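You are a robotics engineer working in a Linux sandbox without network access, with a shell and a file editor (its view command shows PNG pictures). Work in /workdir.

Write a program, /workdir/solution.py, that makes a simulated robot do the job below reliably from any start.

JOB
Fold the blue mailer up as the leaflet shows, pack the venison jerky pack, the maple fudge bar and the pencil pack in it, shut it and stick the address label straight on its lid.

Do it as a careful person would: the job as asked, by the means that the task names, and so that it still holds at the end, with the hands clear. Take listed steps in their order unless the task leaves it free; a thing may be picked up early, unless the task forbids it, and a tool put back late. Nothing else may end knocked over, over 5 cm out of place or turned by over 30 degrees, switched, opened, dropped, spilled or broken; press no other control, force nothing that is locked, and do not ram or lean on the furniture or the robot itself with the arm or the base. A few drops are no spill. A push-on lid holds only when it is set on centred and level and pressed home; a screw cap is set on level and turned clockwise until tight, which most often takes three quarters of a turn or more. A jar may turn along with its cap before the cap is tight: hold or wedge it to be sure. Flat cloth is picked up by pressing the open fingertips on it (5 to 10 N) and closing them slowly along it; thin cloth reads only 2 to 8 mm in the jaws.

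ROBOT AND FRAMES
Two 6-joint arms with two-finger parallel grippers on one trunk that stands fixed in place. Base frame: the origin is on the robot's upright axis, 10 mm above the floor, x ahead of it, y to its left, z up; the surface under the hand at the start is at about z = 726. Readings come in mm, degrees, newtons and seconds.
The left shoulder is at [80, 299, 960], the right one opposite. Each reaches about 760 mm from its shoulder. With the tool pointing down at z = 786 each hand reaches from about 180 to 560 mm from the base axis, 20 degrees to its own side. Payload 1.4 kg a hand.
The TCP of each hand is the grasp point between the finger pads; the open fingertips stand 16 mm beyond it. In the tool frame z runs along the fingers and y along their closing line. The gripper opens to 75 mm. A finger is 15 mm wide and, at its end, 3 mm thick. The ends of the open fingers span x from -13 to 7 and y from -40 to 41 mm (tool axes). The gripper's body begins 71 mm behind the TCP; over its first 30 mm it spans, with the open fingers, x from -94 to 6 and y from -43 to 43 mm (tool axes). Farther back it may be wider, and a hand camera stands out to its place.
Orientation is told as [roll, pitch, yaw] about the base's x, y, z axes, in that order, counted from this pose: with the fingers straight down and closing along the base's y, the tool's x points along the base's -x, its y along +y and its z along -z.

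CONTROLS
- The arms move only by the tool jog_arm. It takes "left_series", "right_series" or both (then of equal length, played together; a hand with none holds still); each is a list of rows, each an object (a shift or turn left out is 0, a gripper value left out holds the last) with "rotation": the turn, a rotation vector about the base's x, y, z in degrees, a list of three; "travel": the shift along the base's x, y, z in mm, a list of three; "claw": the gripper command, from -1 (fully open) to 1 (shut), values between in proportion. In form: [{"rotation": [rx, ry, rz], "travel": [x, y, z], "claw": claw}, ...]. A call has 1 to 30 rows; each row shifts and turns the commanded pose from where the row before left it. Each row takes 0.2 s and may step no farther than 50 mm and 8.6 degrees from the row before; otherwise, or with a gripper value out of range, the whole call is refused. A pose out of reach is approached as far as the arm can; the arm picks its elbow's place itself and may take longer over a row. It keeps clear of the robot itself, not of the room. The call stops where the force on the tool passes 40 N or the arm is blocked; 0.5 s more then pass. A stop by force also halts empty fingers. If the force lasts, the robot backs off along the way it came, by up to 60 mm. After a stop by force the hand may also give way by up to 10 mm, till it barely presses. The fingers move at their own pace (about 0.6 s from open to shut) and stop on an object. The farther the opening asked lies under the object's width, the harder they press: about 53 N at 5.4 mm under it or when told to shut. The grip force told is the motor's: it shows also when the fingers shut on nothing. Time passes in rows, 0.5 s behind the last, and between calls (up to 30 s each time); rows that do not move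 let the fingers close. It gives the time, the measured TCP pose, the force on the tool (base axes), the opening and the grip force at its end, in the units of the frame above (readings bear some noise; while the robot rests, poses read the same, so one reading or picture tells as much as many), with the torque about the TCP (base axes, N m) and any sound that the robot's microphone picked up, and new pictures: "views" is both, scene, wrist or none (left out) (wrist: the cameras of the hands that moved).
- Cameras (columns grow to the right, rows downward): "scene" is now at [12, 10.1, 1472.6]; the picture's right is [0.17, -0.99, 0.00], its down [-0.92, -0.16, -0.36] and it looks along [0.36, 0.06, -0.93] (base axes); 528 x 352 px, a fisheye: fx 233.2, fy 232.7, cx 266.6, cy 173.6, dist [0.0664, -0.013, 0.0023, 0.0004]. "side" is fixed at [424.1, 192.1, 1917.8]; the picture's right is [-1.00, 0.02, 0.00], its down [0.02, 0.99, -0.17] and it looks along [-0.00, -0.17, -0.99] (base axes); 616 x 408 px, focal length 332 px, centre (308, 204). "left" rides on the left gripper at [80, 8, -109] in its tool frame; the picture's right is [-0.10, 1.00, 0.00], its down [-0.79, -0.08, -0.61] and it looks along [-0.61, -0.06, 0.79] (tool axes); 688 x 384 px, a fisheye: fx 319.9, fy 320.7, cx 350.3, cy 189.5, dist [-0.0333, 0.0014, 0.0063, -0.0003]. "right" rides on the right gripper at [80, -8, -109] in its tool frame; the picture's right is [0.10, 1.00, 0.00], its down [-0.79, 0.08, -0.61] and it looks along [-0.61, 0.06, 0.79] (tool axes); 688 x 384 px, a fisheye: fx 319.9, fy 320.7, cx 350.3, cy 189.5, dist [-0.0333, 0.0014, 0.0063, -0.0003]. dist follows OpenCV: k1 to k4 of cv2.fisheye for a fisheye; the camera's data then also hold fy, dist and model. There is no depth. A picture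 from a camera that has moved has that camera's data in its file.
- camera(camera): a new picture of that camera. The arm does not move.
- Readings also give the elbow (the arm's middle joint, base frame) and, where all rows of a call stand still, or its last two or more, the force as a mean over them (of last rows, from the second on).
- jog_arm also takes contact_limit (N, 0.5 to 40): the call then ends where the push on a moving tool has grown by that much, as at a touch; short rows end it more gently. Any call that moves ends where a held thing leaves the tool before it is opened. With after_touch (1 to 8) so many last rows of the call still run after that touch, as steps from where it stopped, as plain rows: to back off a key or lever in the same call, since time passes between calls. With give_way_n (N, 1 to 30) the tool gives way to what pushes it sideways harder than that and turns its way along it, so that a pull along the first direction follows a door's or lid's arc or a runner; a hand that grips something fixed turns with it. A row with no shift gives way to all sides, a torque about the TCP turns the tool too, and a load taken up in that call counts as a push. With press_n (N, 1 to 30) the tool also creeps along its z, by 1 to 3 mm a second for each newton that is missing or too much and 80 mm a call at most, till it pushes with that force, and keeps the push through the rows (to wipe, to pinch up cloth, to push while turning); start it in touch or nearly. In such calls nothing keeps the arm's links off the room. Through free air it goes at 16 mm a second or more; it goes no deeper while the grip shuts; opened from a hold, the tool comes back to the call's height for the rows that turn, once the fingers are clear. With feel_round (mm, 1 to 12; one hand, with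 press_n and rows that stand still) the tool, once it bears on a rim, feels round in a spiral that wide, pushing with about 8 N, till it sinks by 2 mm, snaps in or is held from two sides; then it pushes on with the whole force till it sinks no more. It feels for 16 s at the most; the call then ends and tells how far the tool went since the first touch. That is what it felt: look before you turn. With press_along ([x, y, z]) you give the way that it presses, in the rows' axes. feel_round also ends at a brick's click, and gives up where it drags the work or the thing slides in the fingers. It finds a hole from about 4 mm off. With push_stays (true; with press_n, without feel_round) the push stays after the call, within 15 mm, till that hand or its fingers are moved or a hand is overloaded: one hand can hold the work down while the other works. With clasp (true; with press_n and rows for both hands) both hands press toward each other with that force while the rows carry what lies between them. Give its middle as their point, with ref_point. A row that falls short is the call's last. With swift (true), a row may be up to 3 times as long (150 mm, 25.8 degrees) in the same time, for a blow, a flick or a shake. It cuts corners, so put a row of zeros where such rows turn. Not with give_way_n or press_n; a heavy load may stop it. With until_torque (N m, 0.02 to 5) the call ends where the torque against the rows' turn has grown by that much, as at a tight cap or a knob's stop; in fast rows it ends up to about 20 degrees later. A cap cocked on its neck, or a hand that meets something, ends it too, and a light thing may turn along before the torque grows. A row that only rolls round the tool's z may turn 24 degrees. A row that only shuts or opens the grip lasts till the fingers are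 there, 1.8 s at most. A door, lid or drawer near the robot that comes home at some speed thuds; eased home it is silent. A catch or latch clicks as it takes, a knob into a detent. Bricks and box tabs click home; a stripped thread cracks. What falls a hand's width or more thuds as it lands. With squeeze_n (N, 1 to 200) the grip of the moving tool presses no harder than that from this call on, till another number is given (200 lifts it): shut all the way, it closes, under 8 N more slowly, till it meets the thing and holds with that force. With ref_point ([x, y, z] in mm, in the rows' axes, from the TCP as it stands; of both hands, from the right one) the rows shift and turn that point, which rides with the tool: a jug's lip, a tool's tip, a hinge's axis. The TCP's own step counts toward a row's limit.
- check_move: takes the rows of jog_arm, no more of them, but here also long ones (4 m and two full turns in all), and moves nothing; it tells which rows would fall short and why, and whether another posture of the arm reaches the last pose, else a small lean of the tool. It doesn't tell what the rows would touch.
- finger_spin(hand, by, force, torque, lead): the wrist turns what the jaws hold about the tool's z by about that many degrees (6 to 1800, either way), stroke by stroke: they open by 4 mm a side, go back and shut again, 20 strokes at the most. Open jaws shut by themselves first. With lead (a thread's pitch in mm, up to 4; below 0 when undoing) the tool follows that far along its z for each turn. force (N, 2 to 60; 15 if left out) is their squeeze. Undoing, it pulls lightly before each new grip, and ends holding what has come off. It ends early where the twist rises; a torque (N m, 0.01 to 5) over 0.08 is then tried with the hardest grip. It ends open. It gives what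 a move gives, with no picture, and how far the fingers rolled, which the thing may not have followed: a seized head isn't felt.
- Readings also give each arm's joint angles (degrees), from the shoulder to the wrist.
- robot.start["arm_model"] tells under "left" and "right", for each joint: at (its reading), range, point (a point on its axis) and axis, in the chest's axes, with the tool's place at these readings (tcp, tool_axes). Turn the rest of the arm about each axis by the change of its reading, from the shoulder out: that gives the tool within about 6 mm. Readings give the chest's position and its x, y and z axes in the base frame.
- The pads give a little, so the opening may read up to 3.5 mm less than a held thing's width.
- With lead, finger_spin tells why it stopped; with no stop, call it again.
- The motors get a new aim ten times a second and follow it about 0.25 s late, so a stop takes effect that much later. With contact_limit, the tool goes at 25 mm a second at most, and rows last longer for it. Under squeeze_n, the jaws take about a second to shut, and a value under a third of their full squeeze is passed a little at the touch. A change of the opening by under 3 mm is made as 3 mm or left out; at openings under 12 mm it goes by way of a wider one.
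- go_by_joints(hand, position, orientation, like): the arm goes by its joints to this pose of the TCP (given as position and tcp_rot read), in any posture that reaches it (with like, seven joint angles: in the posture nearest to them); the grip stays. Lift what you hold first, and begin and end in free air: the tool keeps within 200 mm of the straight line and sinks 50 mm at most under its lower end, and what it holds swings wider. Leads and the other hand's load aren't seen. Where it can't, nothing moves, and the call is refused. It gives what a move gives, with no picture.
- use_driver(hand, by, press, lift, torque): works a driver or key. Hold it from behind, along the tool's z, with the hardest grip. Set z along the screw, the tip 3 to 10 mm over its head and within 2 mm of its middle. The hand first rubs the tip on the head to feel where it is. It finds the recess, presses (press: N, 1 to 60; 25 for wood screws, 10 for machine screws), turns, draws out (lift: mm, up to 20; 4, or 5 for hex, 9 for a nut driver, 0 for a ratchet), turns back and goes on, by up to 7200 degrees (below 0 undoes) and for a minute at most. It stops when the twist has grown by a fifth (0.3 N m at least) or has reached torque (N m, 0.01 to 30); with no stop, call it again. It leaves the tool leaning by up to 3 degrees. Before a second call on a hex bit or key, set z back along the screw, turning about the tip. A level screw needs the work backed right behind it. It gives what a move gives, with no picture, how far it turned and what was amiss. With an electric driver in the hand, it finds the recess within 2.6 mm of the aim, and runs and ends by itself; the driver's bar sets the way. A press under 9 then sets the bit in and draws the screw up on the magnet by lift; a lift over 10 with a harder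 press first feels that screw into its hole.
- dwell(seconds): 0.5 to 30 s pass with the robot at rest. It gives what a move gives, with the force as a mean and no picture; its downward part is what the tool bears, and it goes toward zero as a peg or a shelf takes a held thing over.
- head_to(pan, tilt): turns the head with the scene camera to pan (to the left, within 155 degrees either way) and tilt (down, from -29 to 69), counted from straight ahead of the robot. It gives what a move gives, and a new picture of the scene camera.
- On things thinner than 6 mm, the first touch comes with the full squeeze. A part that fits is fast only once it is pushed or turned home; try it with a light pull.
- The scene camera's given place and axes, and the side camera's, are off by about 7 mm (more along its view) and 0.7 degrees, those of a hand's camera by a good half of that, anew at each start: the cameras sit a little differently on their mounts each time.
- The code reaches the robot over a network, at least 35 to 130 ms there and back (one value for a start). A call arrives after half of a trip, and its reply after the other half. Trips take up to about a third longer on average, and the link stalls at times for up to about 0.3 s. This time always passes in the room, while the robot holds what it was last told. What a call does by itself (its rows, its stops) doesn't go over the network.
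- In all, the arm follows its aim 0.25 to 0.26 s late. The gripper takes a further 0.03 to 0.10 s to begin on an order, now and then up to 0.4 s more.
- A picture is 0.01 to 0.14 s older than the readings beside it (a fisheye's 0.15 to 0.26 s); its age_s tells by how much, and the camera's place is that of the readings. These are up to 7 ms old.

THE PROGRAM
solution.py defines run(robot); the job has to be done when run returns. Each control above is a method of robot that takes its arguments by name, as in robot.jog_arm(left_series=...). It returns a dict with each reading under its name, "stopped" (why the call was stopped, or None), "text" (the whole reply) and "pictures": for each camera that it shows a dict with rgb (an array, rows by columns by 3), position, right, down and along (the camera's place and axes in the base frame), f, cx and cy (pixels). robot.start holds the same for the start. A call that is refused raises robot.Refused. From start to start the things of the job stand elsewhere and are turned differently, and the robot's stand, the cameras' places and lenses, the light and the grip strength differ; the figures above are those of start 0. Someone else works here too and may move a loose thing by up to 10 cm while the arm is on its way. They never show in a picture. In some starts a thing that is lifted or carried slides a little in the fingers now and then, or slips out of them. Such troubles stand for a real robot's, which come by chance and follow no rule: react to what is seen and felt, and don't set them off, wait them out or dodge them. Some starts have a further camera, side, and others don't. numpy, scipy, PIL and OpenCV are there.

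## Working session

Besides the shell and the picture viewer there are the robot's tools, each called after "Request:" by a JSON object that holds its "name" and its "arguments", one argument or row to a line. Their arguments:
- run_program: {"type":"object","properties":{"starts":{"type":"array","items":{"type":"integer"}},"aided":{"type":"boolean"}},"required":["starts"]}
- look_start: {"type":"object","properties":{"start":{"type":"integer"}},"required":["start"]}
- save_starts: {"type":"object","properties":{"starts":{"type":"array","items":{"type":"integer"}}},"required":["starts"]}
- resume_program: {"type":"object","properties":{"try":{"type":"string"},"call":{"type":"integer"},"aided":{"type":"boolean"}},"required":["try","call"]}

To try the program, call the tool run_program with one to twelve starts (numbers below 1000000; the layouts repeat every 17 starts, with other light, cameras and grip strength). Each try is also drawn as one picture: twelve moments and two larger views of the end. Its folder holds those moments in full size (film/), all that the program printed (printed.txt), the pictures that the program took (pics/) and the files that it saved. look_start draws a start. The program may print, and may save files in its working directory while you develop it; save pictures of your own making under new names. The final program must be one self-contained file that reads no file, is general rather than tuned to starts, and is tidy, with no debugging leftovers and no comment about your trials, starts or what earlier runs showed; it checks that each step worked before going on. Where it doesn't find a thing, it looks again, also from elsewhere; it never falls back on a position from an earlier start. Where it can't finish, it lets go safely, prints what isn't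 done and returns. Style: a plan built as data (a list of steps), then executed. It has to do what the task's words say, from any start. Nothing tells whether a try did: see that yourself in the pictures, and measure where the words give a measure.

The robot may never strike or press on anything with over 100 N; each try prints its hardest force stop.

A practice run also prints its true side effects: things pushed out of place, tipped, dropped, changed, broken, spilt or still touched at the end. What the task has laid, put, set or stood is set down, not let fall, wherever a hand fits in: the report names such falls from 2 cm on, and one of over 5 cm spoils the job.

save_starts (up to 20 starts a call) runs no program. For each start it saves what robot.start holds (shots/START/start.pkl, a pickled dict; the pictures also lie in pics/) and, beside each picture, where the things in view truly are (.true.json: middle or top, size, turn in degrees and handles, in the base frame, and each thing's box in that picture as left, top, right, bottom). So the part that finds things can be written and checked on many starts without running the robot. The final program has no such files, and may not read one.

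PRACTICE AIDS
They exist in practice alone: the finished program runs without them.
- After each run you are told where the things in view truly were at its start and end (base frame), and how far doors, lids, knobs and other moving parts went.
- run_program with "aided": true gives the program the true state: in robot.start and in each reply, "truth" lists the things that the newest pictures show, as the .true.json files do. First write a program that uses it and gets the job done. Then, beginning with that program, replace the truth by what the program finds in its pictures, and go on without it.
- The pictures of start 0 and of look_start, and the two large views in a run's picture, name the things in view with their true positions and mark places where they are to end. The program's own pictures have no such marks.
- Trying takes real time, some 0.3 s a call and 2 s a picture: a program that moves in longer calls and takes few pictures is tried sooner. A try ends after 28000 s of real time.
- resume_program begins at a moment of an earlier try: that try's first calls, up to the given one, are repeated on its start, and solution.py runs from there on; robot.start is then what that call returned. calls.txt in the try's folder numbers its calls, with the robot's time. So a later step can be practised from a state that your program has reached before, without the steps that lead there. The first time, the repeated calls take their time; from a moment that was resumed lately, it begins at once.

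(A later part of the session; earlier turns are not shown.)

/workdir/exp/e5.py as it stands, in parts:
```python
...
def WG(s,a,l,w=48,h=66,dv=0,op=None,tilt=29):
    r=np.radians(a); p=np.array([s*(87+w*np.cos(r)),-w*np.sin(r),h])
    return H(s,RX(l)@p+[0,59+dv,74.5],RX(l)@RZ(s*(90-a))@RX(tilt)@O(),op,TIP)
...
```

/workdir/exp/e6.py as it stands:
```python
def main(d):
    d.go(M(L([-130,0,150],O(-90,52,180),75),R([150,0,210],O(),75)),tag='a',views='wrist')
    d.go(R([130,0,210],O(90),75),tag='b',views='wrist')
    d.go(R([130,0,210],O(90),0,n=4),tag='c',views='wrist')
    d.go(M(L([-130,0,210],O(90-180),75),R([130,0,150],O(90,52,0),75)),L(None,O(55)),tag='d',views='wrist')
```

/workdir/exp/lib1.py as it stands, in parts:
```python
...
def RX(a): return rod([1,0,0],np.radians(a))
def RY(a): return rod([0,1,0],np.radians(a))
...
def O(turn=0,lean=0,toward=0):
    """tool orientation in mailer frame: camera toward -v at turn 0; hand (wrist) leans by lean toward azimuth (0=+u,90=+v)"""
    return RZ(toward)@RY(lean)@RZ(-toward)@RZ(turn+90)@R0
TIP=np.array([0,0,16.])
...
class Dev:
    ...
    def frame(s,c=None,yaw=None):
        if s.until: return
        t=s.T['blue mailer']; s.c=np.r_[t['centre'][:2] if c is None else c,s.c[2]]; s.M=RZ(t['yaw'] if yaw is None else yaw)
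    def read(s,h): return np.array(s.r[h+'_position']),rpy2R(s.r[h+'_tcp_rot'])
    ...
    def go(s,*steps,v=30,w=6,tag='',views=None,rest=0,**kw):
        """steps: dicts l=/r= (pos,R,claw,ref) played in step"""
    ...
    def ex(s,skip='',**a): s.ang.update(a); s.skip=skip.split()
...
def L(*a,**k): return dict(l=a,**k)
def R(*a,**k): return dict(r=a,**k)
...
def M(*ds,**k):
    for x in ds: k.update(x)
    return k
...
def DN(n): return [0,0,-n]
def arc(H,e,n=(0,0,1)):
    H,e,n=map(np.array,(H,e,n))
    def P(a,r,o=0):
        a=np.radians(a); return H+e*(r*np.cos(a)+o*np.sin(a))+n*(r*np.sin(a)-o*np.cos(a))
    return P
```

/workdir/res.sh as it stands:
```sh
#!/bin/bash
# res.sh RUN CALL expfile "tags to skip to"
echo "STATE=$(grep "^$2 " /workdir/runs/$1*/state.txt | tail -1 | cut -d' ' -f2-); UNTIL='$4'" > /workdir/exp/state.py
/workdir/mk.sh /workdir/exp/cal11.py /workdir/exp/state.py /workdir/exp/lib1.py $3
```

```bash
cd /workdir; cat exp/e5.py; cat dry.py
```

```text
def H(s,*a,**k): return R(*a,**k) if s>0 else L(*a,**k)
def hold(d,s,u=35,v=25,F=30):
    d.go(H(s,[s*u,v,120],O(0,s*10,0),0,TIP),H(s,[s*u,v,10]),H(s,[s*u,v,3],v=4),H(s,None,None,None,None,DN(F)),tag='hold')
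def away(d,s,v=0):
    p=d.at(HS[s>0])
    d.go(H(s,None,None,None,None,Z0),H(s,[p[0],p[1],130]),H(s,[s*220,v,130],O(),None,TIP),tag='away',views='wrist')
def front1(d):
    U=55
    d.go(M(R([U,-60,150],O(90,1.5,-90),75,[0,-37.5,16]),L([-85,45,80],O(0,25,180),0)),R([U,-61,10]),R([U,-61,3],v=4),R(None,None,None,None,DN(20)),R(),tag='down')
    d.go(R([U,-59,3],None,0,n=3),R(n=4),squeeze_n=10,tag='close',views='wrist')
    d.go(R(None,O(90,33,90)),R(n=20),tag='r33',views='wrist')
    d.go(R(None,None,75,n=3),R(None,O(90,10,90),None,None,Z0),R([U,-65,60]),tag='rel',views='wrist',squeeze_n=200)
    d.frame()
def front2(d):
    U=55; P=arc([U,-59,1.5],[0,-1,0])
    d.go(R([U,-137,60],RY(25)@O(90,8,-90),75,[0,37.5,16])); hold(d,-1)
    d.go(R([U,-137,40],RY(25)@O(90,8,-90),75,[0,37.5,16]),R([U,-137,5],v=12),R([U,-123,5],v=6),*[R(P(a,65+(a-20)/14,1)-[0,0,13],RY(25)@O(90,8-(a-20)*8/70,-90)) for a in range(20,91,10)],tag='a90',views='wrist')
    d.go(*[R(P(a,59,1.5)) for a in range(100,151,10)],R(n=24),tag='150',views='wrist')
    d.go(*[R(P(a,59,1.5)) for a in range(140,79,-20)],R([U,-75,110]),tag='rel',views='wrist')
    d.frame()
def fear(d,s):
    P=arc([s*95,-59,45],[s,0,0],[0,1,0])
    d.go(H(s,P(0,35)+[0,-16,65],O(-s*78),75,TIP),H(s,P(0,35)+[0,-16,0],v=20),tag='ear',views='wrist')
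    d.go(H(s,P(12,35),None,0,n=5),H(s,n=4),squeeze_n=12,tag='grip')
    d.go(*[H(s,P(a,35),O(s*(a-90))) for a in range(18,145,6)],tag='144',views='wrist')
    d.dwell(5)
    d.go(*[H(s,P(a,35),O(s*(a-90))) for a in range(138,85,-6)],H(s,None,None,20,n=2),H(s,P(90,35)+[0,0,65]),tag='rel',views='wrist')
    d.frame()

def pinch(d,s,u,V,W=75,A=35,tilt=0):
    h=HS[s>0]; lean=3.0; Q=lambda l:RY(s*l)@RX(tilt)@O()
    d.go(H(s,[s*u,V,120],Q(lean),W,[6*(tilt>0),s*W/2,16]),H(s,[s*u,V,10]),H(s,[s*u,V,2.5],v=4),H(s,None,None,None,None,DN(22)),H(s,n=2),tag='down',squeeze_n=200)
    for i in range(0 if d.until else 6):
        Rm=d.read(h)[1]; F=np.array(d.r[h+'_ft_force'])@Rm; T=np.array(d.r[h+'_ft_torque'])@Rm
        share=s*1000*T[0]/F[2]/(W/2); log('   lean %.1f share %.2f'%(lean,share))
        if 0.3<share<0.8: break
        lean+=np.clip(share-0.55,-1,1)*0.9
        d.go(H(s,None,Q(lean)),H(s,n=2),tag='lvl')
    d.go(H(s,[s*(u-2),V,2.5],None,W-18,n=1),H(s,n=3),squeeze_n=9,tag='close',views='wrist')
    d.go(H(s,None,Q(-A)),H(s,n=18),tag='pinch',views='wrist')
    d.go(H(s,None,None,75,n=3),H(s,None,Q(-10),None,None,Z0),H(s,[s*(u+4),V,40]),tag='rel',views='wrist',squeeze_n=200)
    d.frame()
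def bear(d,s):
    V=85; P=arc([s*95,V,1.5],[s,0,0])
    pinch(d,s,86,V,70,tilt=8)
    if not d.until and d.T['blue mailer %s back ear'%HS[s>0]]['now']<8 and 'dry' not in d.r: raise Stop
    d.go(H(s,[s*156,V,40],O(0,s*10,0),60,[0,-s*30,16])); hold(d,-s,50,80,20)
    d.go(H(s,[s*156,V,4],v=12),H(s,[s*143,V,4],v=6),*[H(s,P(a,50+(a-20)/18,1)-[0,0,11]) for a in range(20,91,10)],tag='a90',views='wrist')
    d.go(*[H(s,P(a,43,0)) for a in range(100,151,10)],H(s,n=24),tag='150',views='wrist')
    d.go(*[H(s,P(a,43,1.5)) for a in range(140,79,-20)],H(s,[s*110,V,110]),tag='rel',views='wrist')
    away(d,-s); d.frame()
def crank(d,s,a0,a1,l0,rel):
    P=arc([s*95,59,1.5],[0,1,0]); r=46; b=40
    d.go(H(s,P(a0+b,r)+[0,-10,55],O(0,l0,90),30,TIP),H(s,P(a0+b,r),v=15),H(s,None,None,0,n=3),tag='grip',views='wrist',squeeze_n=200)
    d.go(*[H(s,P(a+b,r),O(0,l0-(a-a0),90)) for a in np.linspace(a0,a1,14)[1:]],H(s,n=15),tag='crank',views='wrist')
    if rel:
        d.go(*[H(s,P(a+b,r),O(0,l0-(a-a0),90)) for a in np.linspace(a1,a1*.55,6)[1:]],H(s,None,None,30,n=2),H(s,P(a1*.55+b,r)+[0,-20,50]),tag='rel',views='wrist')
        d.frame()


def roll(d,s):
    V=-4; Q=lambda l:RY(s*l)@RX(30)@O()
    def X(u,z,*a,**k): return H(s,[s*u,V,z],*a,**k)
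    C=arc([s*98,V,1.5],[s,0,0]); T=arc([s*98,V,74.5],[0,0,1],[-s,0,0])
    def G(pi,po):
        pi=np.array(pi,float);po=np.array(po,float); e=po-pi; w=min(np.hypot(*e),75); e/=np.hypot(*e); m=pi+e*w/2
        return X(m[0],m[1],Q(np.degrees(np.arctan2(-e[1],e[0]))),w)
    def GT(a,r=52): p=T(a,r); p=np.array([s*p[0],p[2]]); return G(p,p+[65,-37.5])
    d.go(*[H(s,C(a,130)) for a in (10,20,30,40,50)[1+s:]],v=10,tag='a50',views='wrist')
    d.go(*[H(s,C(a,128),Q(30)) for a in (60,70,80,90,97)],v=15,tag='a90',views='wrist')
    d.go(H(s,T(30,52)),H(s,n=8),v=3,tag='t30',views='wrist')
    d.go(M(GT(30),n=4),H(s,n=2),GT(45),H(s,n=8),v=3,tag='t45',views='wrist')
    d.go(GT(60),GT(75),G((44,72),(104,42)),v=5,tag='t90',views='wrist')
    d.go(G((47,50),(99,34)),G((58,28),(99,24)),G((68,15),(100,15)),H(s,n=2),v=6,tag='e',views='wrist')
    d.go(X(90,16,Q(2),18),H(s),X(95,16,Q(4),0),H(s,n=4),v=10,tag='f',views='wrist')
    d.go(X(94,16,Q(0),14),H(s,n=2),X(94,10,v=3),H(s,None,None,None,None,DN(18)),H(s,n=8),tag='press',views='wrist')

def WG(s,a,l,w=48,h=66,dv=0,op=None,tilt=29):
    r=np.radians(a); p=np.array([s*(87+w*np.cos(r)),-w*np.sin(r),h])
    return H(s,RX(l)@p+[0,59+dv,74.5],RX(l)@RZ(s*(90-a))@RX(tilt)@O(),op,TIP)
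def W2(*a,n=1,v=30,**k): return M(WG(1,*a,**k),WG(-1,*a,**k),n=n,v=v)
def main(d):
    B=dict(fw=90,bw=90,lfe=90,rfe=90,lbe=90,rbe=90,low=90,row=90,lwt=90,rwt=90,liw=90,riw=90)
    d.frame(); d.ex('llw rlw',**B)
    d.go(M(R([190,30,170]),L([-190,30,170])),W2(0,0,75,115,op=30),W2(0,0,v=12),W2(0,0,op=0,n=4),tag='grip',views='both')
    d.go(*[W2(a,0) for a in range(4,93,4)],W2(92,0,n=5),tag='wings',views='both')
    for l0 in (0,15,30):
        d.ex('llw rlw',l=l0+2); d.c=d.c+d.M@[0,25,0]
        d.go(*[W2(92,l0+l,dv=(l-15)*25/15) for l in range(3,16,3)],tag='lid',views='both')
import sys,pickle,runpy,os,numpy as np,json,glob
from scipy.spatial.transform import Rotation as Rot
from scipy.spatial import cKDTree
sys.path.insert(0,'/workdir'); import kin,hand
st=int(sys.argv[1]); os.makedirs('/tmp/dry',exist_ok=True); os.chdir('/tmp/dry'); os.system('rm -f /tmp/dry/*')
G={}; exec(open('/workdir/solution.py').read(),G)
class TT(dict):
    def __missing__(s,k): return dict(now=40)
class Fake:
    class Refused(Exception): pass
    def __init__(s):
        s.start=pickle.load(open(f'/workdir/shots/{st}/start.pkl','rb')); s.A=kin.load(st)
        if 'STATE' in G: s.start.update(G['STATE']['r']); s.start['t']=1
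        s.r=dict(s.start); s.r['pictures']={}; s.r['dry']=1; s.bad={}
    def jog_arm(s,**k):
        for i in range(max(len(k.get(h+'_series',[])) for h in ('left','right'))):
          X={}
          for h in ('left','right'):
            p=np.array(s.r[h+'_position']);R=kin.rpy2R(s.r[h+'_tcp_rot']);q=np.array(s.r[h+'_joint angles'])[kin.Arm.J]
            row=k[h+'_series'][i] if h+'_series' in k else {}
            assert np.linalg.norm(row.get('travel',0))<=50 and np.linalg.norm(row.get('rotation',0))<=8.6,row
            if 'claw' in row: s.r[h+'_grip_width']=(1-row['claw'])*37.5
            p=p+row.get('travel',0);R=Rot.from_rotvec(row.get('rotation',[0,0,0]),degrees=True).as_matrix()@R
            q2,m=s.A[h].ik(p,R,q)
            if m>-3:q=q2
            s.r[h+'_position']=p.tolist();s.r[h+'_tcp_rot']=kin.R2rpy(R).tolist();s.r[h+'_joint angles']=np.insert(q,2,0).tolist()
            if 'travel' in row: d.last[h]=d.trace[h].pop(0)
            p,R=d.last[h]
            Hp=hand.handpts(h,s.r[h+'_grip_width']); X[h]=p+Hp@R.T
            if not np.any(row.get('travel',0)) and i: continue
            far=Hp[:,2]<-10; c=hand.clear((X[h][far]-d.c)@d.M,d.ang,d.skip); c['body']=(X[h][far][:,0].min()-170,X[h][far][:,0].argmin())
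            fd=np.linalg.norm(np.maximum(abs(X[h][far]-[422,-384,763])-[68,61,39],0),axis=1); c['feeder']=(fd.min()-6,fd.argmin())
            for n,(dd,j) in c.items():
                if dd<s.bad.get((h[0],n),(9,))[0]: s.bad[h[0],n]=(round(dd),Hp[far][j].astype(int).tolist())
          dd=cKDTree(X['left'][::3]).query(X['right'][::3])[0].min()
          if dd<s.bad.get(('arms',''),(45,))[0]: s.bad['arms','']=(round(dd),'')
        s.r['text']='';s.r['t']+=1; return dict(s.r)
    def dwell(s,**k): return dict(s.r)
    camera=head_to=dwell
f=Fake(); d=G['Dev'](f); d.T=TT(); d.frame=lambda *a,**k:None; d.last=dict(d.goal); rep=d.report
def report(tag,h):
    if f.bad: print(d.n,tag,'; '.join('%s %s %s %s'%(*k,*v) for k,v in f.bad.items()))
    f.bad={}
d.report=report; G['log']=lambda *a:print(d.n+1,*a) if 'margin' in str(a[0]) else None
G['main'](d)
```

```bash
cd /workdir; diff exp/e5.py exp/e5_old.py | grep '^>' | cut -c3-; echo ------; sed -n '/^def main/,$p' runs/044_start11/solution.py; echo -----; cat hand.py reach.py show.py
```

```text
def side1(d,s):
    pinch(d,s,178,-8,tilt=26)
    if not d.until and d.T['blue mailer %s inner wall'%HS[s>0]]['now']+d.T['blue mailer %s wall top'%HS[s>0]]['now']<8 and 'dry' not in d.r: raise Stop
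def side2(d,s):
    V=-18
    C=arc([s*98,V,1.5],[s,0,0])
    d.go(X(262,50,RY(s*25)@RX(30)@O(),0,TIP),X(262,6,v=12),X(243,6,v=6),X(225,20),H(s,C(20,112)),H(s,C(30,107)),v=15,tag='30',views='wrist')
    d.go(*[H(s,C(a,105)) for a in (40,50,60,70)],v=15,tag='60',views='wrist')
    d.go(*[H(s,C(a,105),RY(s*(110-a)*25/40)@RX(30)@O()) for a in (80,90,100,110)],H(s,n=10),v=15,tag='a90',views='wrist')
    P=arc([s*93,V,73],[-s,0,0],[0,0,-1])
    def G(g):
        p=P(g,50,1.5); w=min(103-abs(p[0]),75) if g<90 else 8; return H(s,p+[s*w/2,0,0],None,w)
    d.go(H(s,P(-30,46,1.5)),H(s,P(-10,50,1.5)),tag='-10',views='wrist')
    d.go(G(0),G(10),H(s),G(20),G(30),tag='g30',views='wrist')
    d.go(G(40),G(50),G(60),tag='g60',views='wrist')
    d.go(G(70),G(80),G(90),H(s,n=3),tag='g90',views='wrist')
    d.go(H(s,None,None,30,n=2),X(95,120),tag='rel',views='wrist')
def side3(d,s,k=0):
    V=-18; Q=lambda l:RY(s*l)@RX(30)@O()
    def X(u,z,*a,**k): return H(s,[s*u,V,z],*a,**k)
    if not k: d.go(X(100,118),X(160,125),X(185,100,Q(30)),tag='back',views='wrist'); d.frame()
    if not k: d.go(G((175,88),(240,50)),G((150,88),(215,50)),G((120,100),(185,62)),G((90,104),(155,66)),G((65,98),(130,60)),G((50,86),(115,48)),v=15,tag='a',views='wrist')
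    if not k: d.go(G((48,70),(100,42)),H(s,n=2),v=10,tag='b',views='wrist')
    if not k: d.go(G((54,52),(99,36)),H(s,n=2),v=10,tag='c',views='wrist')
    d.go(G((68,35),(99,30)),H(s,n=2),v=10,tag='d',views='wrist')
    d.go(G((82,26),(99,26)),H(s,n=2),v=10,tag='e',views='wrist')
    d.go(G((92,22),(98,22)),H(s,n=4),v=10,tag='f',views='wrist')
    d.go(H(s,None,None,30,n=2),X(95,120),tag='rel',views='wrist')
def side4(d,s):
    V=-18; Q=lambda l:RY(s*l)@RX(30)@O()
    def X(u,z,*a,**k): return H(s,[s*u,V,z],*a,**k)
    C=arc([s*98,V,1.5],[s,0,0])
    def G(pi,po):
        pi=np.array(pi,float);po=np.array(po,float); e=po-pi; w=min(np.hypot(*e),75); e/=np.hypot(*e); m=pi+e*w/2
        return X(m[0],m[1],Q(np.degrees(np.arctan2(-e[1],e[0]))),w)
    P=arc([95,59,1.5],[0,1,0]); p=P(132,46)
    d.go(X(275,30,Q(40),0,TIP),R(None,None,None,None,Z0),R(p+[0,0,45],RY(4)@O(0,-44,90),v=12),tag='lift',views='wrist')
    d.go(X(265,12),X(228,11),X(229,18),R(P(126,46),O(0,-38,90),v=12),R(None,None,None,None,DN(8)),v=15,tag='under',views='wrist')
    d.frame()
    d.go(*[H(s,C(a,130)) for a in (10,20,30,40,50)],v=20,tag='a50',views='wrist')
    d.go(*[H(s,C(a,128),Q(30)) for a in (60,70,80,90,97)],v=20,tag='a90',views='wrist')
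    T=arc([s*98,V,74.5],[0,0,1],[-s,0,0])
    def GT(a,r=52): p=T(a,r); p=np.array([s*p[0],p[2]]); return G(p,p+[65,-37.5])
    d.go(M(GT(30),n=4),H(s,n=2),tag='open')
    d.go(GT(45),H(s,n=8),v=3,tag='t45',views='wrist')
    d.go(GT(60),GT(75),H(s,n=8),v=5,tag='t75',views='wrist')
    d.go(R(P(131,46),O(0,-43,90),None,None,DN(12)))
    d.go(G((44,72),(104,42)),H(s,n=15),v=15,tag='a',views='wrist')
    d.go(G((43,68),(100,42)),H(s,n=2),v=10,tag='b',views='wrist')
    d.go(G((51,48),(99,34)),H(s,n=2),v=10,tag='c',views='wrist')
    d.go(G((67,32),(99,28)),H(s,n=2),v=10,tag='d',views='wrist')
    d.go(G((68,14),(100,14)),H(s,n=2),v=6,tag='e',views='wrist')
    d.go(X(90,15,Q(3),18),H(s),X(95,16,Q(6),0),H(s,n=6),v=10,tag='f',views='wrist')
    d.go(X(95,16,Q(0),0),H(s,n=6),v=10,tag='f2',views='wrist')
    d.go(H(s,None,None,30,n=2),X(95,120),tag='rel',views='wrist')
def front3(d):
    U=55; P=arc([U,-59,1.5],[0,-1,0]); F=lambda a,n:n*np.array([0,np.sin(np.radians(a)),np.cos(np.radians(a))])
    d.go(*[R(P(a,59,1.5),None,None,None,F(a,7)) for a in list(range(90,161,10))+[163]],R(n=24),tag='a150',views='wrist')
    d.go(*[R(P(a,59,1.5),None,None,None,Z0) for a in range(150,79,-20)],R([U,-75,110]),tag='rel',views='wrist')
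    d.frame()
    d.frame()
    d.go(L(None,None,None,None,Z0),L([-35,25,30])); hold(d,-1,60); fear(d,1)
    away(d,-1); hold(d,1,60,25); fear(d,-1)
    away(d,-1); away(d,1); bear(d,1); away(d,1); bear(d,-1)
    crank(d,-1,0,60,5,0); d.frame()
    P=arc([95,59,1.5],[0,1,0]); r=46; b=40
    d.go(R(P(100,r)+[0,-20,55],O(0,-12,90),30,TIP),R(P(100,r),v=15),R(None,None,0,n=3),tag='grip',views='wrist',squeeze_n=200)
    d.go(L(None,None,30,n=2),L([-95,20,100]),L([-200,0,120],O()),tag='leave')
    d.go(*[R(P(a+b,r),O(0,-12-(a-60),90)) for a in np.linspace(60,92,7)[1:]],R(None,None,None,None,DN(15)),tag='crank',views='wrist')
    d.frame(); side4(d,-1)
    d.frame(); Q=RX(30)@O()
    d.go(L([-93,-10,110],Q,0),L(n=3),L([-93,-10,78],v=8),L(None,None,None,None,DN(15)),L(n=8),tag='p15',views='wrist')
    d.go(L(None,None,None,None,DN(28)),L(n=18),tag='p28',views='wrist')
    d.go(L(None,None,None,None,Z0),L([-93,-10,120]),L([-200,-18,130]),R(None,None,None,None,Z0),R(None,None,14,n=3),R([95,25,100],O(0,-40,90)),R([220,10,120],O(0,-30,90)),tag='leave',views='both')
------
def main(d):
    d.frame(); d.ex('riw rwt row liw lwt low lfe rfe',fw=90,bw=90,lfe=90,rfe=90,lbe=90,rbe=90)
    Q=RX(30)@O()
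    d.go(M(L([-95,-4,120],Q,30,TIP),R([262,-4,70],RY(30)@Q,0,TIP)),L([-95,-4,35]),L(None,None,0,n=4),tag='grip',views='wrist')
    d.go(L([-103,-4,37],RY(-14)@Q),R([255,-4,50]),R([215,-4,50],v=15),tag='lift',views='wrist')
    d.go(M(R([220,-4,48]),L([-95,-4,35],Q),n=12),L(None,None,None,None,DN(15)),tag='under',views='wrist')
    d.frame(); roll(d,1)
    d.go(M(R(None,None,30,None,Z0),L(None,None,30,None,Z0),n=3),M(R([95,-4,120]),L([-95,-4,120])),M(R([200,-4,140],O()),L([-200,-4,140],O())),tag='rel',views='both')
-----
import numpy as np, cv2
from kin import rod
def boxpts(lo,hi,st=10):
    g=[np.linspace(a,b,max(2,int((b-a)/st)+1)) for a,b in zip(lo,hi)]
    P=np.stack(np.meshgrid(*g,indexing='ij'),-1); m=np.ones(P.shape[:3],bool); m[1:-1,1:-1,1:-1]=False
    return P[m]
_c={}
def handpts(h,w=75,st=8):
    w=round(w)
    if (h,w) in _c: return _c[h,w]
    F=[]
    for t in np.arange(0,90,5.):
        x0=-8-t*86/87; th=np.interp(t,[0,16,41,86],[2,3.5,11,25])
        for x in np.linspace(x0,6,max(2,int((6-x0)/5))):
            for y in (0,th): F+=[[x,w/2+y,16-t],[x,-w/2-y,16-t]]
    cy=8 if h=='left' else -8
    _c[h,w]=np.vstack([F,boxpts([-94,-max(43,w/2+25),-98],[6,max(43,w/2+25),-75],st),boxpts([-80,-36,-240],[-8,36,-101],st),boxpts([65,cy-14,-140],[98,cy+14,-107],st),boxpts([-14,-6,-131],[62,6,-119],st)])
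    return _c[h,w]
def mir(P): return P+[(-u,v) for u,v in P[::-1]]
PARTS={'base':(None,None,None,mir([(98,-59),(98,59)])),
 'fw':('base',(0,-59),(-1,0),mir([(96,-131.5),(96,-59)])),'bw':('base',(0,59),(1,0),mir([(96,59),(96,132)])),
 'l':('bw',(0,132),(1,0),mir([(89,132),(89,246.5)])),'tf':('l',(0,246.5),(1,0),mir([(82.3,246.5),(82.3,291),(77.5,305),(63,311.7)]))}
for s,n in ((1,'r'),(-1,'l')):
    for k,par,u,P in (('fe','fw',95,[(95,-60.4),(95,-129.4),(124,-128.3),(150,-114),(150,-60.4)]),('be','bw',95,[(95,60.4),(95,129.4),(124,128.3),(150,114),(150,60.4)]),
        ('lw','l',87,[(87,134),(97,136),(110,141.5),(122,149.5),(138,166),(151,184),(151,218),(87,239)]),('ow','base',98.2,[(98,-60),(171.2,-60),(171.2,60),(98,60)]),
        ('wt',n+'ow',171.2,[(171.2,-58),(178,-56),(178,56),(171.2,58)]),('iw',n+'wt',178,[(178,-56),(248.3,-53.5),(248.3,53.5),(178,56)])):
        PARTS[n+k]=(par,(s*u,0),(0,-s),[(s*a,b) for a,b in P])
def poses(ang):
    T={}
    for k,(par,pt,ax,P) in PARTS.items():
        if par is None: T[k]=(np.eye(3),np.zeros(3)); continue
        R,t=T[par]; Ri=rod([*ax,0],np.radians(ang.get(k,0))); pt=np.array([*pt,1.5]); T[k]=(R@Ri,t+R@(pt-Ri@pt))
    return T
DT={}
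for k,v in PARTS.items():
    m=np.full((700,700),255,np.uint8); cv2.fillPoly(m,[np.int32(np.array(v[3])+[350,250])],0); DT[k]=cv2.distanceTransform(m,cv2.DIST_L2,5)
def clear(X,ang,skip=()):
    out={}
    for k,(R,t) in poses(ang).items():
        if k in skip: continue
        Y=(X-t)@R; d=np.hypot(DT[k][np.clip(Y[:,1]+250,0,699).astype(int),np.clip(Y[:,0]+350,0,699).astype(int)],np.maximum(abs(Y[:,2]-1.5)-1.5,0))
        out[k]=(d.min(),d.argmin())
    out['table']=(X[:,2].min(),X[:,2].argmin())
    return out
exec(open('/workdir/exp/cal11.py').read()); exec(open('/workdir/exp/lib1.py').read())
AA={h:Arm(CAL['model'][h],np.array(CAL['chest'])) for h in HS}
def ok(h,c,yaw,p,Rm,mg=4):
    Mx=RZ(yaw); Rw=Mx@Rm; pw=np.r_[c,726]+Mx@np.array(p,float)-Rw@TIP
    s=1 if h=='right' else -1
    q0=[np.degrees(np.arctan2(s*pw[1]+300,pw[0]-60)),45,85,45,90,0]
    return AA[h].ik(pw,Rw,q0)[1]>mg
def rng(f,xs):
    g=[x for x in xs if f(x)]; return (min(g),max(g)) if g else None
import sys,cv2,numpy as np,glob,os,pickle
# show.py run cols scale spec...   spec = index:cam[,cam]  (cam l r s d)
run=sorted(glob.glob(f'/workdir/runs/{sys.argv[1]}*'))[-1]; cols=int(sys.argv[2]); sc=float(sys.argv[3])
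N={'l':'left','r':'right','s':'scene','d':'side'}
ims=[]
for sp in sys.argv[4:]:
    k,cs=sp.split(':')
    fs=sorted(glob.glob(f'{run}/s{int(k):03d}_*.pkl')) if k.isdigit() else sorted(glob.glob(f'{run}/s???_{k}.pkl'))
    for f in fs:
      d=pickle.load(open(f,'rb'))
      for c in cs:
        p=d['pictures'].get(N[c.lower()])
        if p is None: continue
        im=np.ascontiguousarray(p['rgb'][:,:,::-1])
        if c in 'lr': im=cv2.rotate(im,1)
        if c=='s': im=cv2.resize(im[90:282,92:436],(688,384),interpolation=cv2.INTER_CUBIC)
        if c=='d': im=cv2.resize(im[108:300,136:480],(688,384),interpolation=cv2.INTER_CUBIC)
        im=cv2.resize(im,None,fx=sc,fy=sc,interpolation=cv2.INTER_CUBIC if sc>1 else cv2.INTER_AREA)
        b=os.path.basename(f)[1:-4]+' '+c
        cv2.putText(im,b,(4,14),0,0.5,(0,0,0),3);cv2.putText(im,b,(4,14),0,0.5,(0,255,255),1)
        ims.append(im)
H=max(i.shape[0] for i in ims);W=max(i.shape[1] for i in ims)
rows=(len(ims)+cols-1)//cols
M=np.zeros((rows*H,cols*W,3),np.uint8)
for k,im in enumerate(ims):
    M[k//cols*H:k//cols*H+im.shape[0],k%cols*W:k%cols*W+im.shape[1]]=im
cv2.imwrite('/workdir/v/a.png',M)
```

```bash
cd /workdir; cat runs/045_start11/log.txt; ls runs/045_start11 runs/045_start11/pics runs/045_start11/film; ls start0/pics shots/11 shots/11/pics
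```

```text
89 t300 grip l at [-133.    60.1  141.3] err [2.  1.1 0.8] F [-1.8 -4.5  1.1] g 2.1
89 t300 grip r at [133.7  59.  141.2] err [-1.3 -0.   0.7] F [1.1 3.4 6.8] g 2.1
     blue m[378.0, -19.0, 727.0] y-91.0 t0 llw=1 rlw=-1 lfe=90
90 t307 wings l at [-85.7  13.9 141.3] err [-0.4  2.8  0.8] F [-3.8 -2.8  0.7] g 2.1
90 t307 wings r at [ 85.8  12.3 141.3] err [0.4 1.3 0.8] F [ 2.4 -1.4  2.4] g 2.1
     blue m[379.0, -21.0, 727.0] y-89.0 t0 llw=92 rlw=92 tf=-5
91 t308 lid l at [-84.3  -1.6 127.2] err [1.  2.8 1.4] F [2.2 3.7 1.4] g 2.1
91 t308 lid r at [ 86.3  -3.4 126.9] err [1. 1. 1.] F [0.7 0.4 1. ] g 2.1
     blue m[405.0, -22.0, 727.0] y-89.0 t0 llw=93 rlw=93 l=14
92 t310 lid l at [-84.3 -13.7 109.5] err [1.  1.9 1.8] F [ 0.3 -0.2  3. ] g 2.1
92 t310 lid r at [ 85.7 -14.8 108.9] err [0.4 0.7 1.2] F [0.9 1.  3.1] g 2.1
     blue m[430.0, -22.0, 727.0] y-89.0 t0 llw=92
93 t312 lid l at [-83.7 -19.9  89.3] err [1.7 1.7 2. ] F [-0.3 -0.6  3.6] g 2.1
93 t312 lid r at [ 85.5 -21.4  88.3] err [0.2 0.1 1. ] F [0.9 0.2 4.3] g 2.1
     blue m[454.0, -23.0, 727.0] y-89.0 t0 rlw=93 fw=90
runs/045_start11:
calls.txt
film
film.png
log.txt
pics
printed.txt
s089_grip.pkl
s090_wings.pkl
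s091_lid.pkl
s092_lid.pkl
s093_lid.pkl
solution.py
state.txt

runs/045_start11/film:
00_250s.png
01_264s.png
02_279s.png
03_279s.png
04_294s.png
05_300s.png
06_307s.png
07_308s.png
08_310s.png
09_310s.png
10_312s.png
11_312s.png

runs/045_start11/pics:
126_left.json
126_left.png
126_right.json
126_right.png
126_scene.json
126_scene.png
127_left.json
127_left.png
127_right.json
127_right.png
127_scene.json
127_scene.png
128_left.json
128_left.png
128_right.json
128_right.png
128_scene.json
128_scene.png
129_left.json
129_left.png
129_right.json
129_right.png
129_scene.json
129_scene.png
130_left.json
130_left.png
130_right.json
130_right.png
130_scene.json
130_scene.png
131_left.json
131_left.png
131_right.json
131_right.png
131_scene.json
131_scene.png
shots/11:
pics
start.pkl

shots/11/pics:
000_left.json
000_left.png
000_left.true.json
000_right.json
000_right.png
000_right.true.json
000_scene.json
000_scene.png
000_scene.true.json
000_side.json
000_side.png
000_side.true.json

start0/pics:
000_left.json
000_left.png
000_right.json
000_right.png
000_scene.json
000_scene.png
000_side.json
000_side.png
```

```bash
cd /workdir; python3 show.py 045 3 0.7 93:lsr; grep -n "" runs/045_start11/calls.txt | tail -8 | cut -c1-200
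```

```text
86:86 286.6 s jog_arm
87:87 290.3 s jog_arm
88:88 293.6 s jog_arm
89:89 300.3 s jog_arm
90:90 306.6 s jog_arm
91:91 308.5 s jog_arm
92:92 310.1 s jog_arm
93:93 311.7 s jog_arm
```

View /workdir/runs/045_start11/film/11_312s.png

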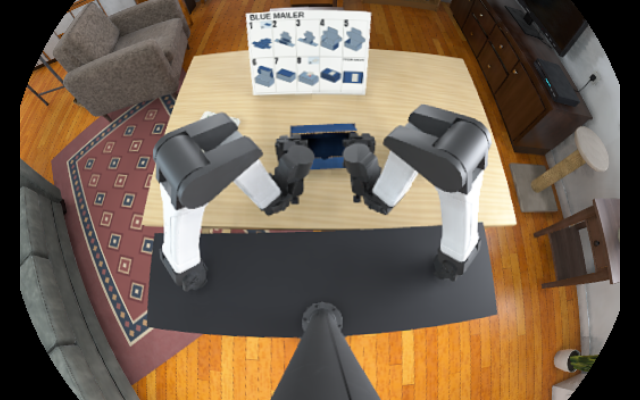

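View /workdir/start0/pics/000_scene.png

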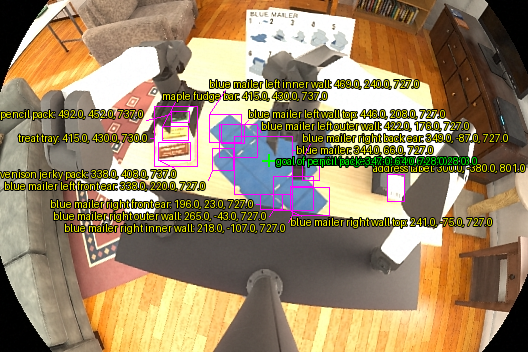

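```bash
cd /workdir; sed '/^def main/,$d' exp/e5.py > exp/e6.py; cat >> exp/e6.py <<'EOF'
def CP(dl,ph,s=37.5,U=10,F=None,op=None):
    a,b=np.radians([dl,ph]); K=np.array([59-114.5*np.cos(a),74.5+114.5*np.sin(a)])
    pr=K+s*np.array([np.cos(a),-np.sin(a)])+1.3*np.array([np.sin(a),np.cos(a)])
    pf=K-s*np.array([np.cos(b),np.sin(b)])+1.3*np.array([-np.sin(b),np.cos(b)])
    m=(pr+pf)/2; e=pr-pf; l=np.degrees(np.arctan2(e[1],e[0]))
    return R([U,*m],RX(l)@O(90),min(75,np.hypot(*e)) if op is None else op,TIP,None if F is None else RX(l)@np.array(DN(F)))
def anvil(ph):
    b=np.radians(ph); a=np.radians(np.arange(0,18.4,.1))
    return np.degrees(a[np.argmin(abs((114.5*np.sin(a)+.5)*np.cos(b)-(119.3-114.5*np.cos(a))*np.sin(b)-1.3))])
def main(d):
    B=dict(fw=90,bw=90,lfe=90,rfe=90,lbe=90,rbe=90,low=90,row=90,lwt=90,rwt=90,liw=90,riw=90,llw=90,rlw=90,l=45)
    d.ex('llw rlw',**B); U=10
    LP=arc([U,59,74.5],[0,-1,0])
    d.go(M(WG(1,92,45,op=12),n=3),WG(1,92,45,66,100),R([150,-55,110]),R([190,-20,190],RX(30)@O(20)),R([150,-10,235],O(90),75),R(LP(45,152,-14),O(90),75,[0,37.5,16]),R(LP(45,152,-1.3),v=8),tag='top',views='both')
    d.go(M(WG(-1,92,45,op=12),n=3),WG(-1,92,45,66,100),L([-150,-55,110]),L([-200,-40,130],RY(-30)@O(-90)),tag='leave',views='both')
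    d.frame(); d.ex('l tf',l=90)
    d.go(*[R(LP(a,152,-1.3)) for a in range(40,0,-5)],CP(0.5,0),tag='flat',views='both')
    d.frame()
    d.go(*[CP(anvil(p),p,F=18) for p in range(0,41,5)],R(n=3),tag='b40',views='both')
    d.go(*[CP(anvil(p),p,F=10) for p in (45,50,55,60,63,66,68,70)],R(n=3),tag='b70',views='both')
    d.go(*[CP(a,71,F=0) for a in range(16,38,3)],R(n=3),tag='up',views='both')
    d.go(CP(37,75),CP(37,79),R(n=3),tag='in',views='both')
    d.go(*[CP(a,116-a) for a in range(34,21,-3)],R(n=3),tag='down',views='both')
EOF
./res.sh 045 93 exp/e6.py; python3 dry.py 11
```

```text
94    margin right 1 [ 31.   42.7  50.6  86.7  90.  -59. ]
95 top l tf 8 [-92, -25, -69]; r tf 8 [-92, 30, -69]; r body -23 [-8, -36, -240]
96 leave l tf 8 [-92, -30, -69]; arms  43 ; l body -23 [-8, 36, -240]
97    margin right 1 [ 40.3  55.6  37.5  86.8  90.  -49.7]
```

```bash
cd /workdir; python3 - <<'EOF'
s=open('exp/e6.py').read()
s=s.replace("WG(1,92,45,66,100),R([150,-55,110]),R([190,-20,190],RX(30)@O(20)),R([150,-10,235],O(90),75),R(LP(45,152,-14),O(90),75,[0,37.5,16])","WG(1,92,45,50,100),R([125,-40,115]),R([190,-20,170],RX(30)@O(20)),R([150,-20,215],RX(15)@O(90),75),R(LP(45,152,-14),RX(12)@O(90),75,[0,37.5,16])")
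s=s.replace("WG(-1,92,45,66,100),L([-150,-55,110])","WG(-1,92,45,50,100),L([-125,-40,115])")
open('exp/e6.py','w').write(s)
EOF
./res.sh 045 93 exp/e6.py; python3 dry.py 11
```

```text
95 top l tf 8 [-92, -25, -69]; r tf 8 [-92, 30, -69]; r body -12 [-8, -36, -240]; arms  38 
96 leave l tf 8 [-92, -30, -69]; arms  35 ; l body -12 [-8, 36, -240]
```

Request:
{"name": "resume_program", "arguments": {
  "try": "045_start11",
  "call": 93,
  "aided": true
}}

```text
start 11: the program ran to its end; ended at 342 s after 9 calls; force stops 0; side effects: camp box flap is still touched; picture: runs/046_start11/film.png
truly, at the start (base frame, mm): blue mailer middle [352.0, -4.0, 727.0], turned -89.0 degrees; venison jerky pack middle [437.0, 415.0, 738.0], turned -109.0 degrees; blue mailer inside top [356.0, -4.0, 729.0], turned -89.0 degrees; maple fudge bar middle [512.0, 386.0, 738.0], turned -111.0 degrees; pencil pack middle [586.0, 357.0, 738.0], turned -113.0 degrees; address label middle [381.0, -385.0, 801.0], turned -88.0 degrees; blue mailer front wall middle [256.0, -6.0, 727.0], turned to 0.0 degrees (shut 90.0, open 0.0); blue mailer right front ear middle [260.0, -127.0, 727.0], turned to -0.0 degrees (shut 90.0, open 0.0); blue mailer left front ear middle [255.0, 116.0, 727.0], turned to -0.0 degrees (shut 90.0, open 0.0); blue mailer right outer wall middle [354.0, -139.0, 727.0], turned to -0.0 degrees (shut 90.0, open 0.0); blue mailer left outer wall middle [349.0, 131.0, 727.0], turned to -0.0 degrees (shut 90.0, open 0.0); blue mailer right wall top middle [355.0, -179.0, 727.0], turned to 0.0 degrees (shut 90.0, open 0.0); blue mailer back wall middle [447.0, -2.0, 727.0], turned to -0.0 degrees (shut 90.0, open 0.0); blue mailer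 right back ear middle [448.0, -123.0, 727.0], turned to 0.0 degrees (shut 90.0, open 0.0); blue mailer left wall top middle [348.0, 171.0, 727.0], turned to 0.0 degrees (shut 90.0, open 0.0); blue mailer right inner wall middle [356.0, -218.0, 727.0], turned to 0.0 degrees (shut 90.0, open 0.0)
truly, at the end (base frame, mm): blue mailer middle [484.0, -23.0, 727.0], turned -90.0 degrees; venison jerky pack middle [437.0, 415.0, 738.0], turned -109.0 degrees; maple fudge bar middle [512.0, 386.0, 738.0], turned -111.0 degrees; pencil pack middle [586.0, 357.0, 738.0], turned -113.0 degrees; address label middle [381.0, -385.0, 801.0], turned -88.0 degrees; blue mailer tuck flap middle [396.0, -23.0, 800.0], turned to 22.2 degrees (shut 90.0, open 0.0); blue mailer front wall middle [425.0, -23.0, 763.0], turned to 90.9 degrees (shut 90.0, open 0.0); blue mailer lid middle [484.0, -23.0, 805.0], turned to 84.0 degrees (shut 90.0, open 0.0); blue mailer right front ear middle [452.0, -118.0, 762.0], turned to 89.5 degrees (shut 90.0, open 0.0); blue mailer right wall top middle [484.0, -118.0, 800.0], turned to 94.7 degrees (shut 90.0, open 0.0); blue mailer right lid wing middle [482.0, -110.0, 778.0], turned to 89.1 degrees (shut 90.0, open 0.0); blue mailer right inner wall middle [484.0, -114.0, 764.0], turned to 84.8 degrees (shut 90.0, open 0.0); blue mailer right outer wall middle [484.0, -121.0, 764.0], turned to 89.7 degrees (shut 90.0, open 0.0); blue mailer left lid wing middle [482.0, 65.0, 778.0], turned to 89.1 degrees (shut 90.0, open 0.0); blue mailer left wall top middle [484.0, 72.0, 801.0], turned to 81.1 degrees (shut 90.0, open 0.0); blue mailer left outer wall middle [484.0, 76.0, 764.0], turned to 89.7 degrees (shut 90.0, open 0.0)
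truly, parts that move: blue mailer front wall turns from 90 (shut) to 0 (open) degrees: 0 at the start, 0 to 91.1 on the way, 90.9 at the end; blue mailer right front ear turns from 90 (shut) to 0 (open) degrees: -0 at the start, -0 to 89.5 on the way, 89.5 at the end; blue mailer left front ear turns from 90 (shut) to 0 (open) degrees: -0 at the start, -0 to 89.5 on the way, 89.5 at the end; blue mailer right outer wall turns from 90 (shut) to 0 (open) degrees: -0 at the start, -0 to 89.7 on the way, 89.7 at the end; blue mailer left outer wall turns from 90 (shut) to 0 (open) degrees: -0 at the start, -0 to 89.7 on the way, 89.7 at the end; blue mailer right wall top turns from 90 (shut) to 0 (open) degrees: 0 at the start, 0 to 94.7 on the way, 94.7 at the end; blue mailer back wall turns from 90 (shut) to 0 (open) degrees: -0 at the start, -0 to 91.1 on the way, 91 at the end; blue mailer right back ear turns from 90 (shut) to 0 (open) degrees: 0 at the start, 0 to 0 on the way, 0 at the end
```

```bash
cd /workdir; cat runs/046*/log.txt; python3 show.py 046 3 0.55 flat:ls b40:l b70:ls up:l in:l down:ls
```

```text
95 t320 top r at [  9.  -40.8 185.6] err [-1.   6.8  2.7] F [-3.   4.9  4.7] g 74.7
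     blue m[454.0, -22.0, 727.0] y-89.0 t0 bw=91 rlw=88 rwt=95 riw=85
96 t326 leave l at [-198.8  -37.8  131.6] err [1.2 2.2 1.6] F [-0.3 -3.   0.7] g 12.0
     blue m[455.0, -22.0, 728.0] y-90.0 t1 tf=2 l=43 llw=88
97 t329 flat r at [  9.6 -51.   78.5] err [-0.4  4.5  1.9] F [ 2.2 -3.   2.9] g 75.0
     blue m[445.0, -23.0, 729.0] y-90.0 t2 l=88 tf=2 rlw=89 llw=89
98 t332 b40 r at [ 11.2 -50.3  73.9] err [1.2 1.1 5.8] F [-0.8 -5.4 27.2] g 71.1
     blue m[442.0, -23.0, 736.0] y-90.0 t8 l=87 tf=45 fw=91 liw=98
99 t335 b70 r at [ 10.4 -40.7  73.2] err [ 0.4  1.1 -3.7] F [ 1.9 -1.4  1. ] g 58.5
     blue m[478.0, -23.0, 746.0] y-90.0 t19 tf=25 l=88
100 t338 up r at [  9.7 -23.7 115. ] err [-0.3  0.1 -0.1] F [ 3.3 -3.7  0. ] g 46.5
     blue m[484.0, -23.0, 727.0] y-90.0 t0 tf=22 l=74
101 t339 in r at [ 10.1 -22.  111.8] err [ 0.1 -0.7 -2.6] F [-0.4  1.2 -0.1] g 43.5
102 t342 down r at [  9.8 -27.9  92.8] err [-0.2  0.9  0.6] F [-1.5  1.8  1.7] g 43.2
     l=84
```

View /workdir/v/a.png

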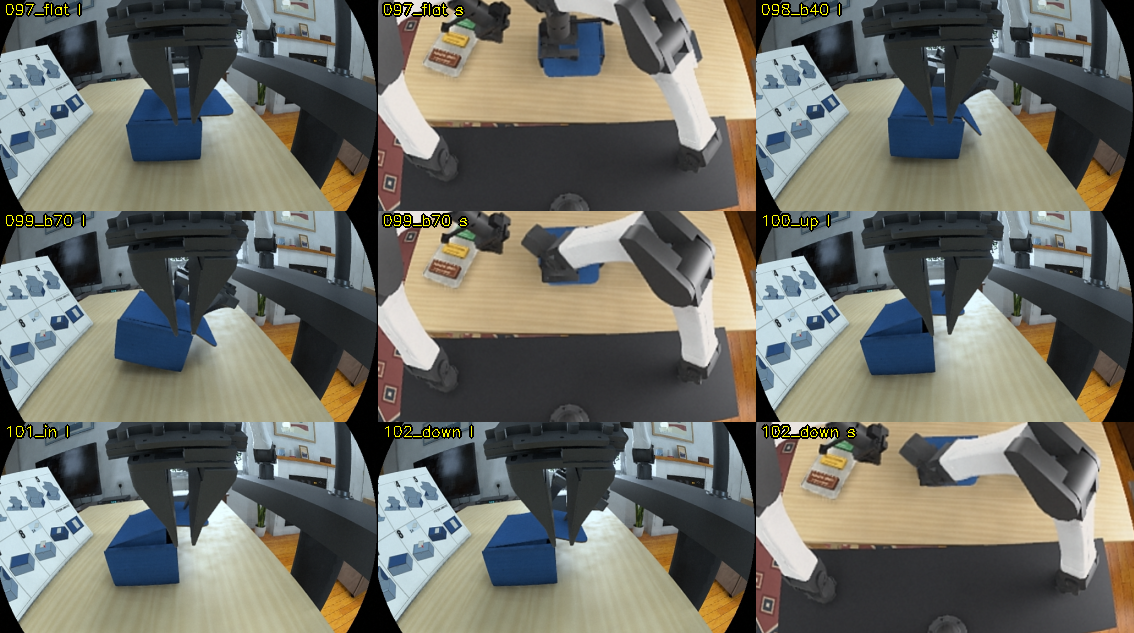

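```bash
cd /workdir; python3 - <<'EOF'
s=open('exp/e6.py').read()
s=s.replace("""    d.frame()
    d.go(*[CP(anvil(p),p,F=18)""","""    d.frame(); d.ex('l tf lwt low liw llw lbe')
    d.go(L([-150,35,130],RY(-20)@O(),0),L([-95,35,90]),L([-95,35,75],v=6),L(None,None,None,None,DN(25)),tag='pin',views='both')
    d.frame()
    d.go(*[CP(anvil(p),p,F=12)""").replace("F=10) for p in (45","F=8) for p in (45")
open('exp/e6.py','w').write(s)
EOF
./res.sh 046 97 exp/e6.py "flat pin"; python3 dry.py 11
```

```text
98 pin arms  24 
99 b40 arms  24 
101 up arms  39 
102 in arms  41 
```

Request:
{"name": "resume_program", "arguments": {
  "try": "046_start11",
  "call": 97,
  "aided": true
}}

```text
start 11: the program ran to its end; ended at 347 s after 6 calls; force stops 0; side effects: camp box lid is still touched; camp box left roll is still touched; picture: runs/047_start11/film.png
truly, at the start (base frame, mm): blue mailer middle [352.0, -4.0, 727.0], turned -89.0 degrees; venison jerky pack middle [437.0, 415.0, 738.0], turned -109.0 degrees; blue mailer inside top [356.0, -4.0, 729.0], turned -89.0 degrees; maple fudge bar middle [512.0, 386.0, 738.0], turned -111.0 degrees; pencil pack middle [586.0, 357.0, 738.0], turned -113.0 degrees; address label middle [381.0, -385.0, 801.0], turned -88.0 degrees; blue mailer front wall middle [256.0, -6.0, 727.0], turned to 0.0 degrees (shut 90.0, open 0.0); blue mailer right front ear middle [260.0, -127.0, 727.0], turned to -0.0 degrees (shut 90.0, open 0.0); blue mailer left front ear middle [255.0, 116.0, 727.0], turned to -0.0 degrees (shut 90.0, open 0.0); blue mailer right outer wall middle [354.0, -139.0, 727.0], turned to -0.0 degrees (shut 90.0, open 0.0); blue mailer left outer wall middle [349.0, 131.0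, 727.0], turned to -0.0 degrees (shut 90.0, open 0.0); blue mailer right wall top middle [355.0, -179.0, 727.0], turned to 0.0 degrees (shut 90.0, open 0.0); blue mailer back wall middle [447.0, -2.0, 727.0], turned to -0.0 degrees (shut 90.0, open 0.0); blue mailer right back ear middle [448.0, -123.0, 727.0], turned to 0.0 degrees (shut 90.0, open 0.0); blue mailer left wall top middle [348.0, 171.0, 727.0], turned to 0.0 degrees (shut 90.0, open 0.0); blue mailer right inner wall middle [356.0, -218.0, 727.0], turned to 0.0 degrees (shut 90.0, open 0.0)
truly, at the end (base frame, mm): blue mailer middle [446.0, -25.0, 727.0], turned -88.0 degrees; venison jerky pack middle [437.0, 415.0, 738.0], turned -109.0 degrees; maple fudge bar middle [512.0, 386.0, 738.0], turned -111.0 degrees; pencil pack middle [586.0, 357.0, 738.0], turned -113.0 degrees; address label middle [381.0, -385.0, 801.0], turned -88.0 degrees; blue mailer lid middle [447.0, -25.0, 801.0], turned to 88.3 degrees (shut 90.0, open 0.0); blue mailer left wall top middle [442.0, 70.0, 800.0], turned to 91.4 degrees (shut 90.0, open 0.0); blue mailer tuck flap middle [359.0, -28.0, 791.0], turned to 22.3 degrees (shut 90.0, open 0.0); blue mailer left lid wing middle [442.0, 63.0, 774.0], turned to 88.4 degrees (shut 90.0, open 0.0); blue mailer front wall middle [387.0, -27.0, 763.0], turned to 90.9 degrees (shut 90.0, open 0.0); blue mailer left outer wall middle [441.0, 73.0, 764.0], turned to 90.3 degrees (shut 90.0, open 0.0); blue mailer right wall top middle [450.0, -120.0, 800.0], turned to 94.6 degrees (shut 90.0, open 0.0); blue mailer right lid wing middle [450.0, -112.0, 774.0], turned to 89.1 degrees (shut 90.0, open 0.0); blue mailer back wall middle [504.0, -22.0, 764.0], turned to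 90.4 degrees (shut 90.0, open 0.0); blue mailer right inner wall middle [450.0, -116.0, 764.0], turned to 84.8 degrees (shut 90.0, open 0.0); blue mailer right outer wall middle [450.0, -123.0, 764.0], turned to 89.7 degrees (shut 90.0, open 0.0)
truly, parts that move: blue mailer front wall turns from 90 (shut) to 0 (open) degrees: 0 at the start, 0 to 91.1 on the way, 90.9 at the end; blue mailer right front ear turns from 90 (shut) to 0 (open) degrees: -0 at the start, -0 to 89.5 on the way, 89.5 at the end; blue mailer left front ear turns from 90 (shut) to 0 (open) degrees: -0 at the start, -0 to 90 on the way, 90 at the end; blue mailer right outer wall turns from 90 (shut) to 0 (open) degrees: -0 at the start, -0 to 89.7 on the way, 89.7 at the end; blue mailer left outer wall turns from 90 (shut) to 0 (open) degrees: -0 at the start, -0 to 90.3 on the way, 90.3 at the end; blue mailer right wall top turns from 90 (shut) to 0 (open) degrees: 0 at the start, 0 to 94.7 on the way, 94.6 at the end; blue mailer back wall turns from 90 (shut) to 0 (open) degrees: -0 at the start, -0 to 91.1 on the way, 90.4 at the end; blue mailer right back ear turns from 90 (shut) to 0 (open) degrees: 0 at the start, 0 to 0 on the way, 0 at the end
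```

```bash
cd /workdir; cat runs/047*/log.txt; python3 show.py 047 3 0.55 b40:lr b70:lr up:lr in:l down:lr
```

```text
98 t334 pin l at [-93.6  36.2  77.4] err [1.4 1.2 2.4] F [-0.8 -0.2 25.4] g 0.0
     blue m[442.0, -23.0, 727.0] y-90.0 t0 lwt=89 llw=88 low=90 lfe=90
99 t338 b40 r at [  9.5 -49.1  68.7] err [-0.5  2.3  0.6] F [-1.5 -0.3 11.7] g 70.8
     tf=44 fw=91 lwt=90 l=87
100 t340 b70 r at [ 11.8 -51.6  69.5] err [ 1.8 -9.9 -7.3] F [ 1.2 -5.6  2. ] g 58.8
     blue m[443.0, -23.0, 727.0] y-89.0 t0 tf=51
101 t343 up r at [ 10.2 -23.  115.6] err [0.2 0.8 0.5] F [ 3.3 -3.5  0.2] g 45.9
     blue m[446.0, -25.0, 727.0] y-88.0 t0 lwt=91 l=74 tf=25 bw=90
102 t345 in r at [  9.7 -22.9 112.8] err [-0.3 -1.6 -1.6] F [-2.7  2.6  0.6] g 42.9
     l=76
103 t347 down r at [ 11.2 -28.1  93.8] err [1.2 0.8 1.6] F [-3.3  0.4  3.5] g 42.9
     l=88 tf=22
```

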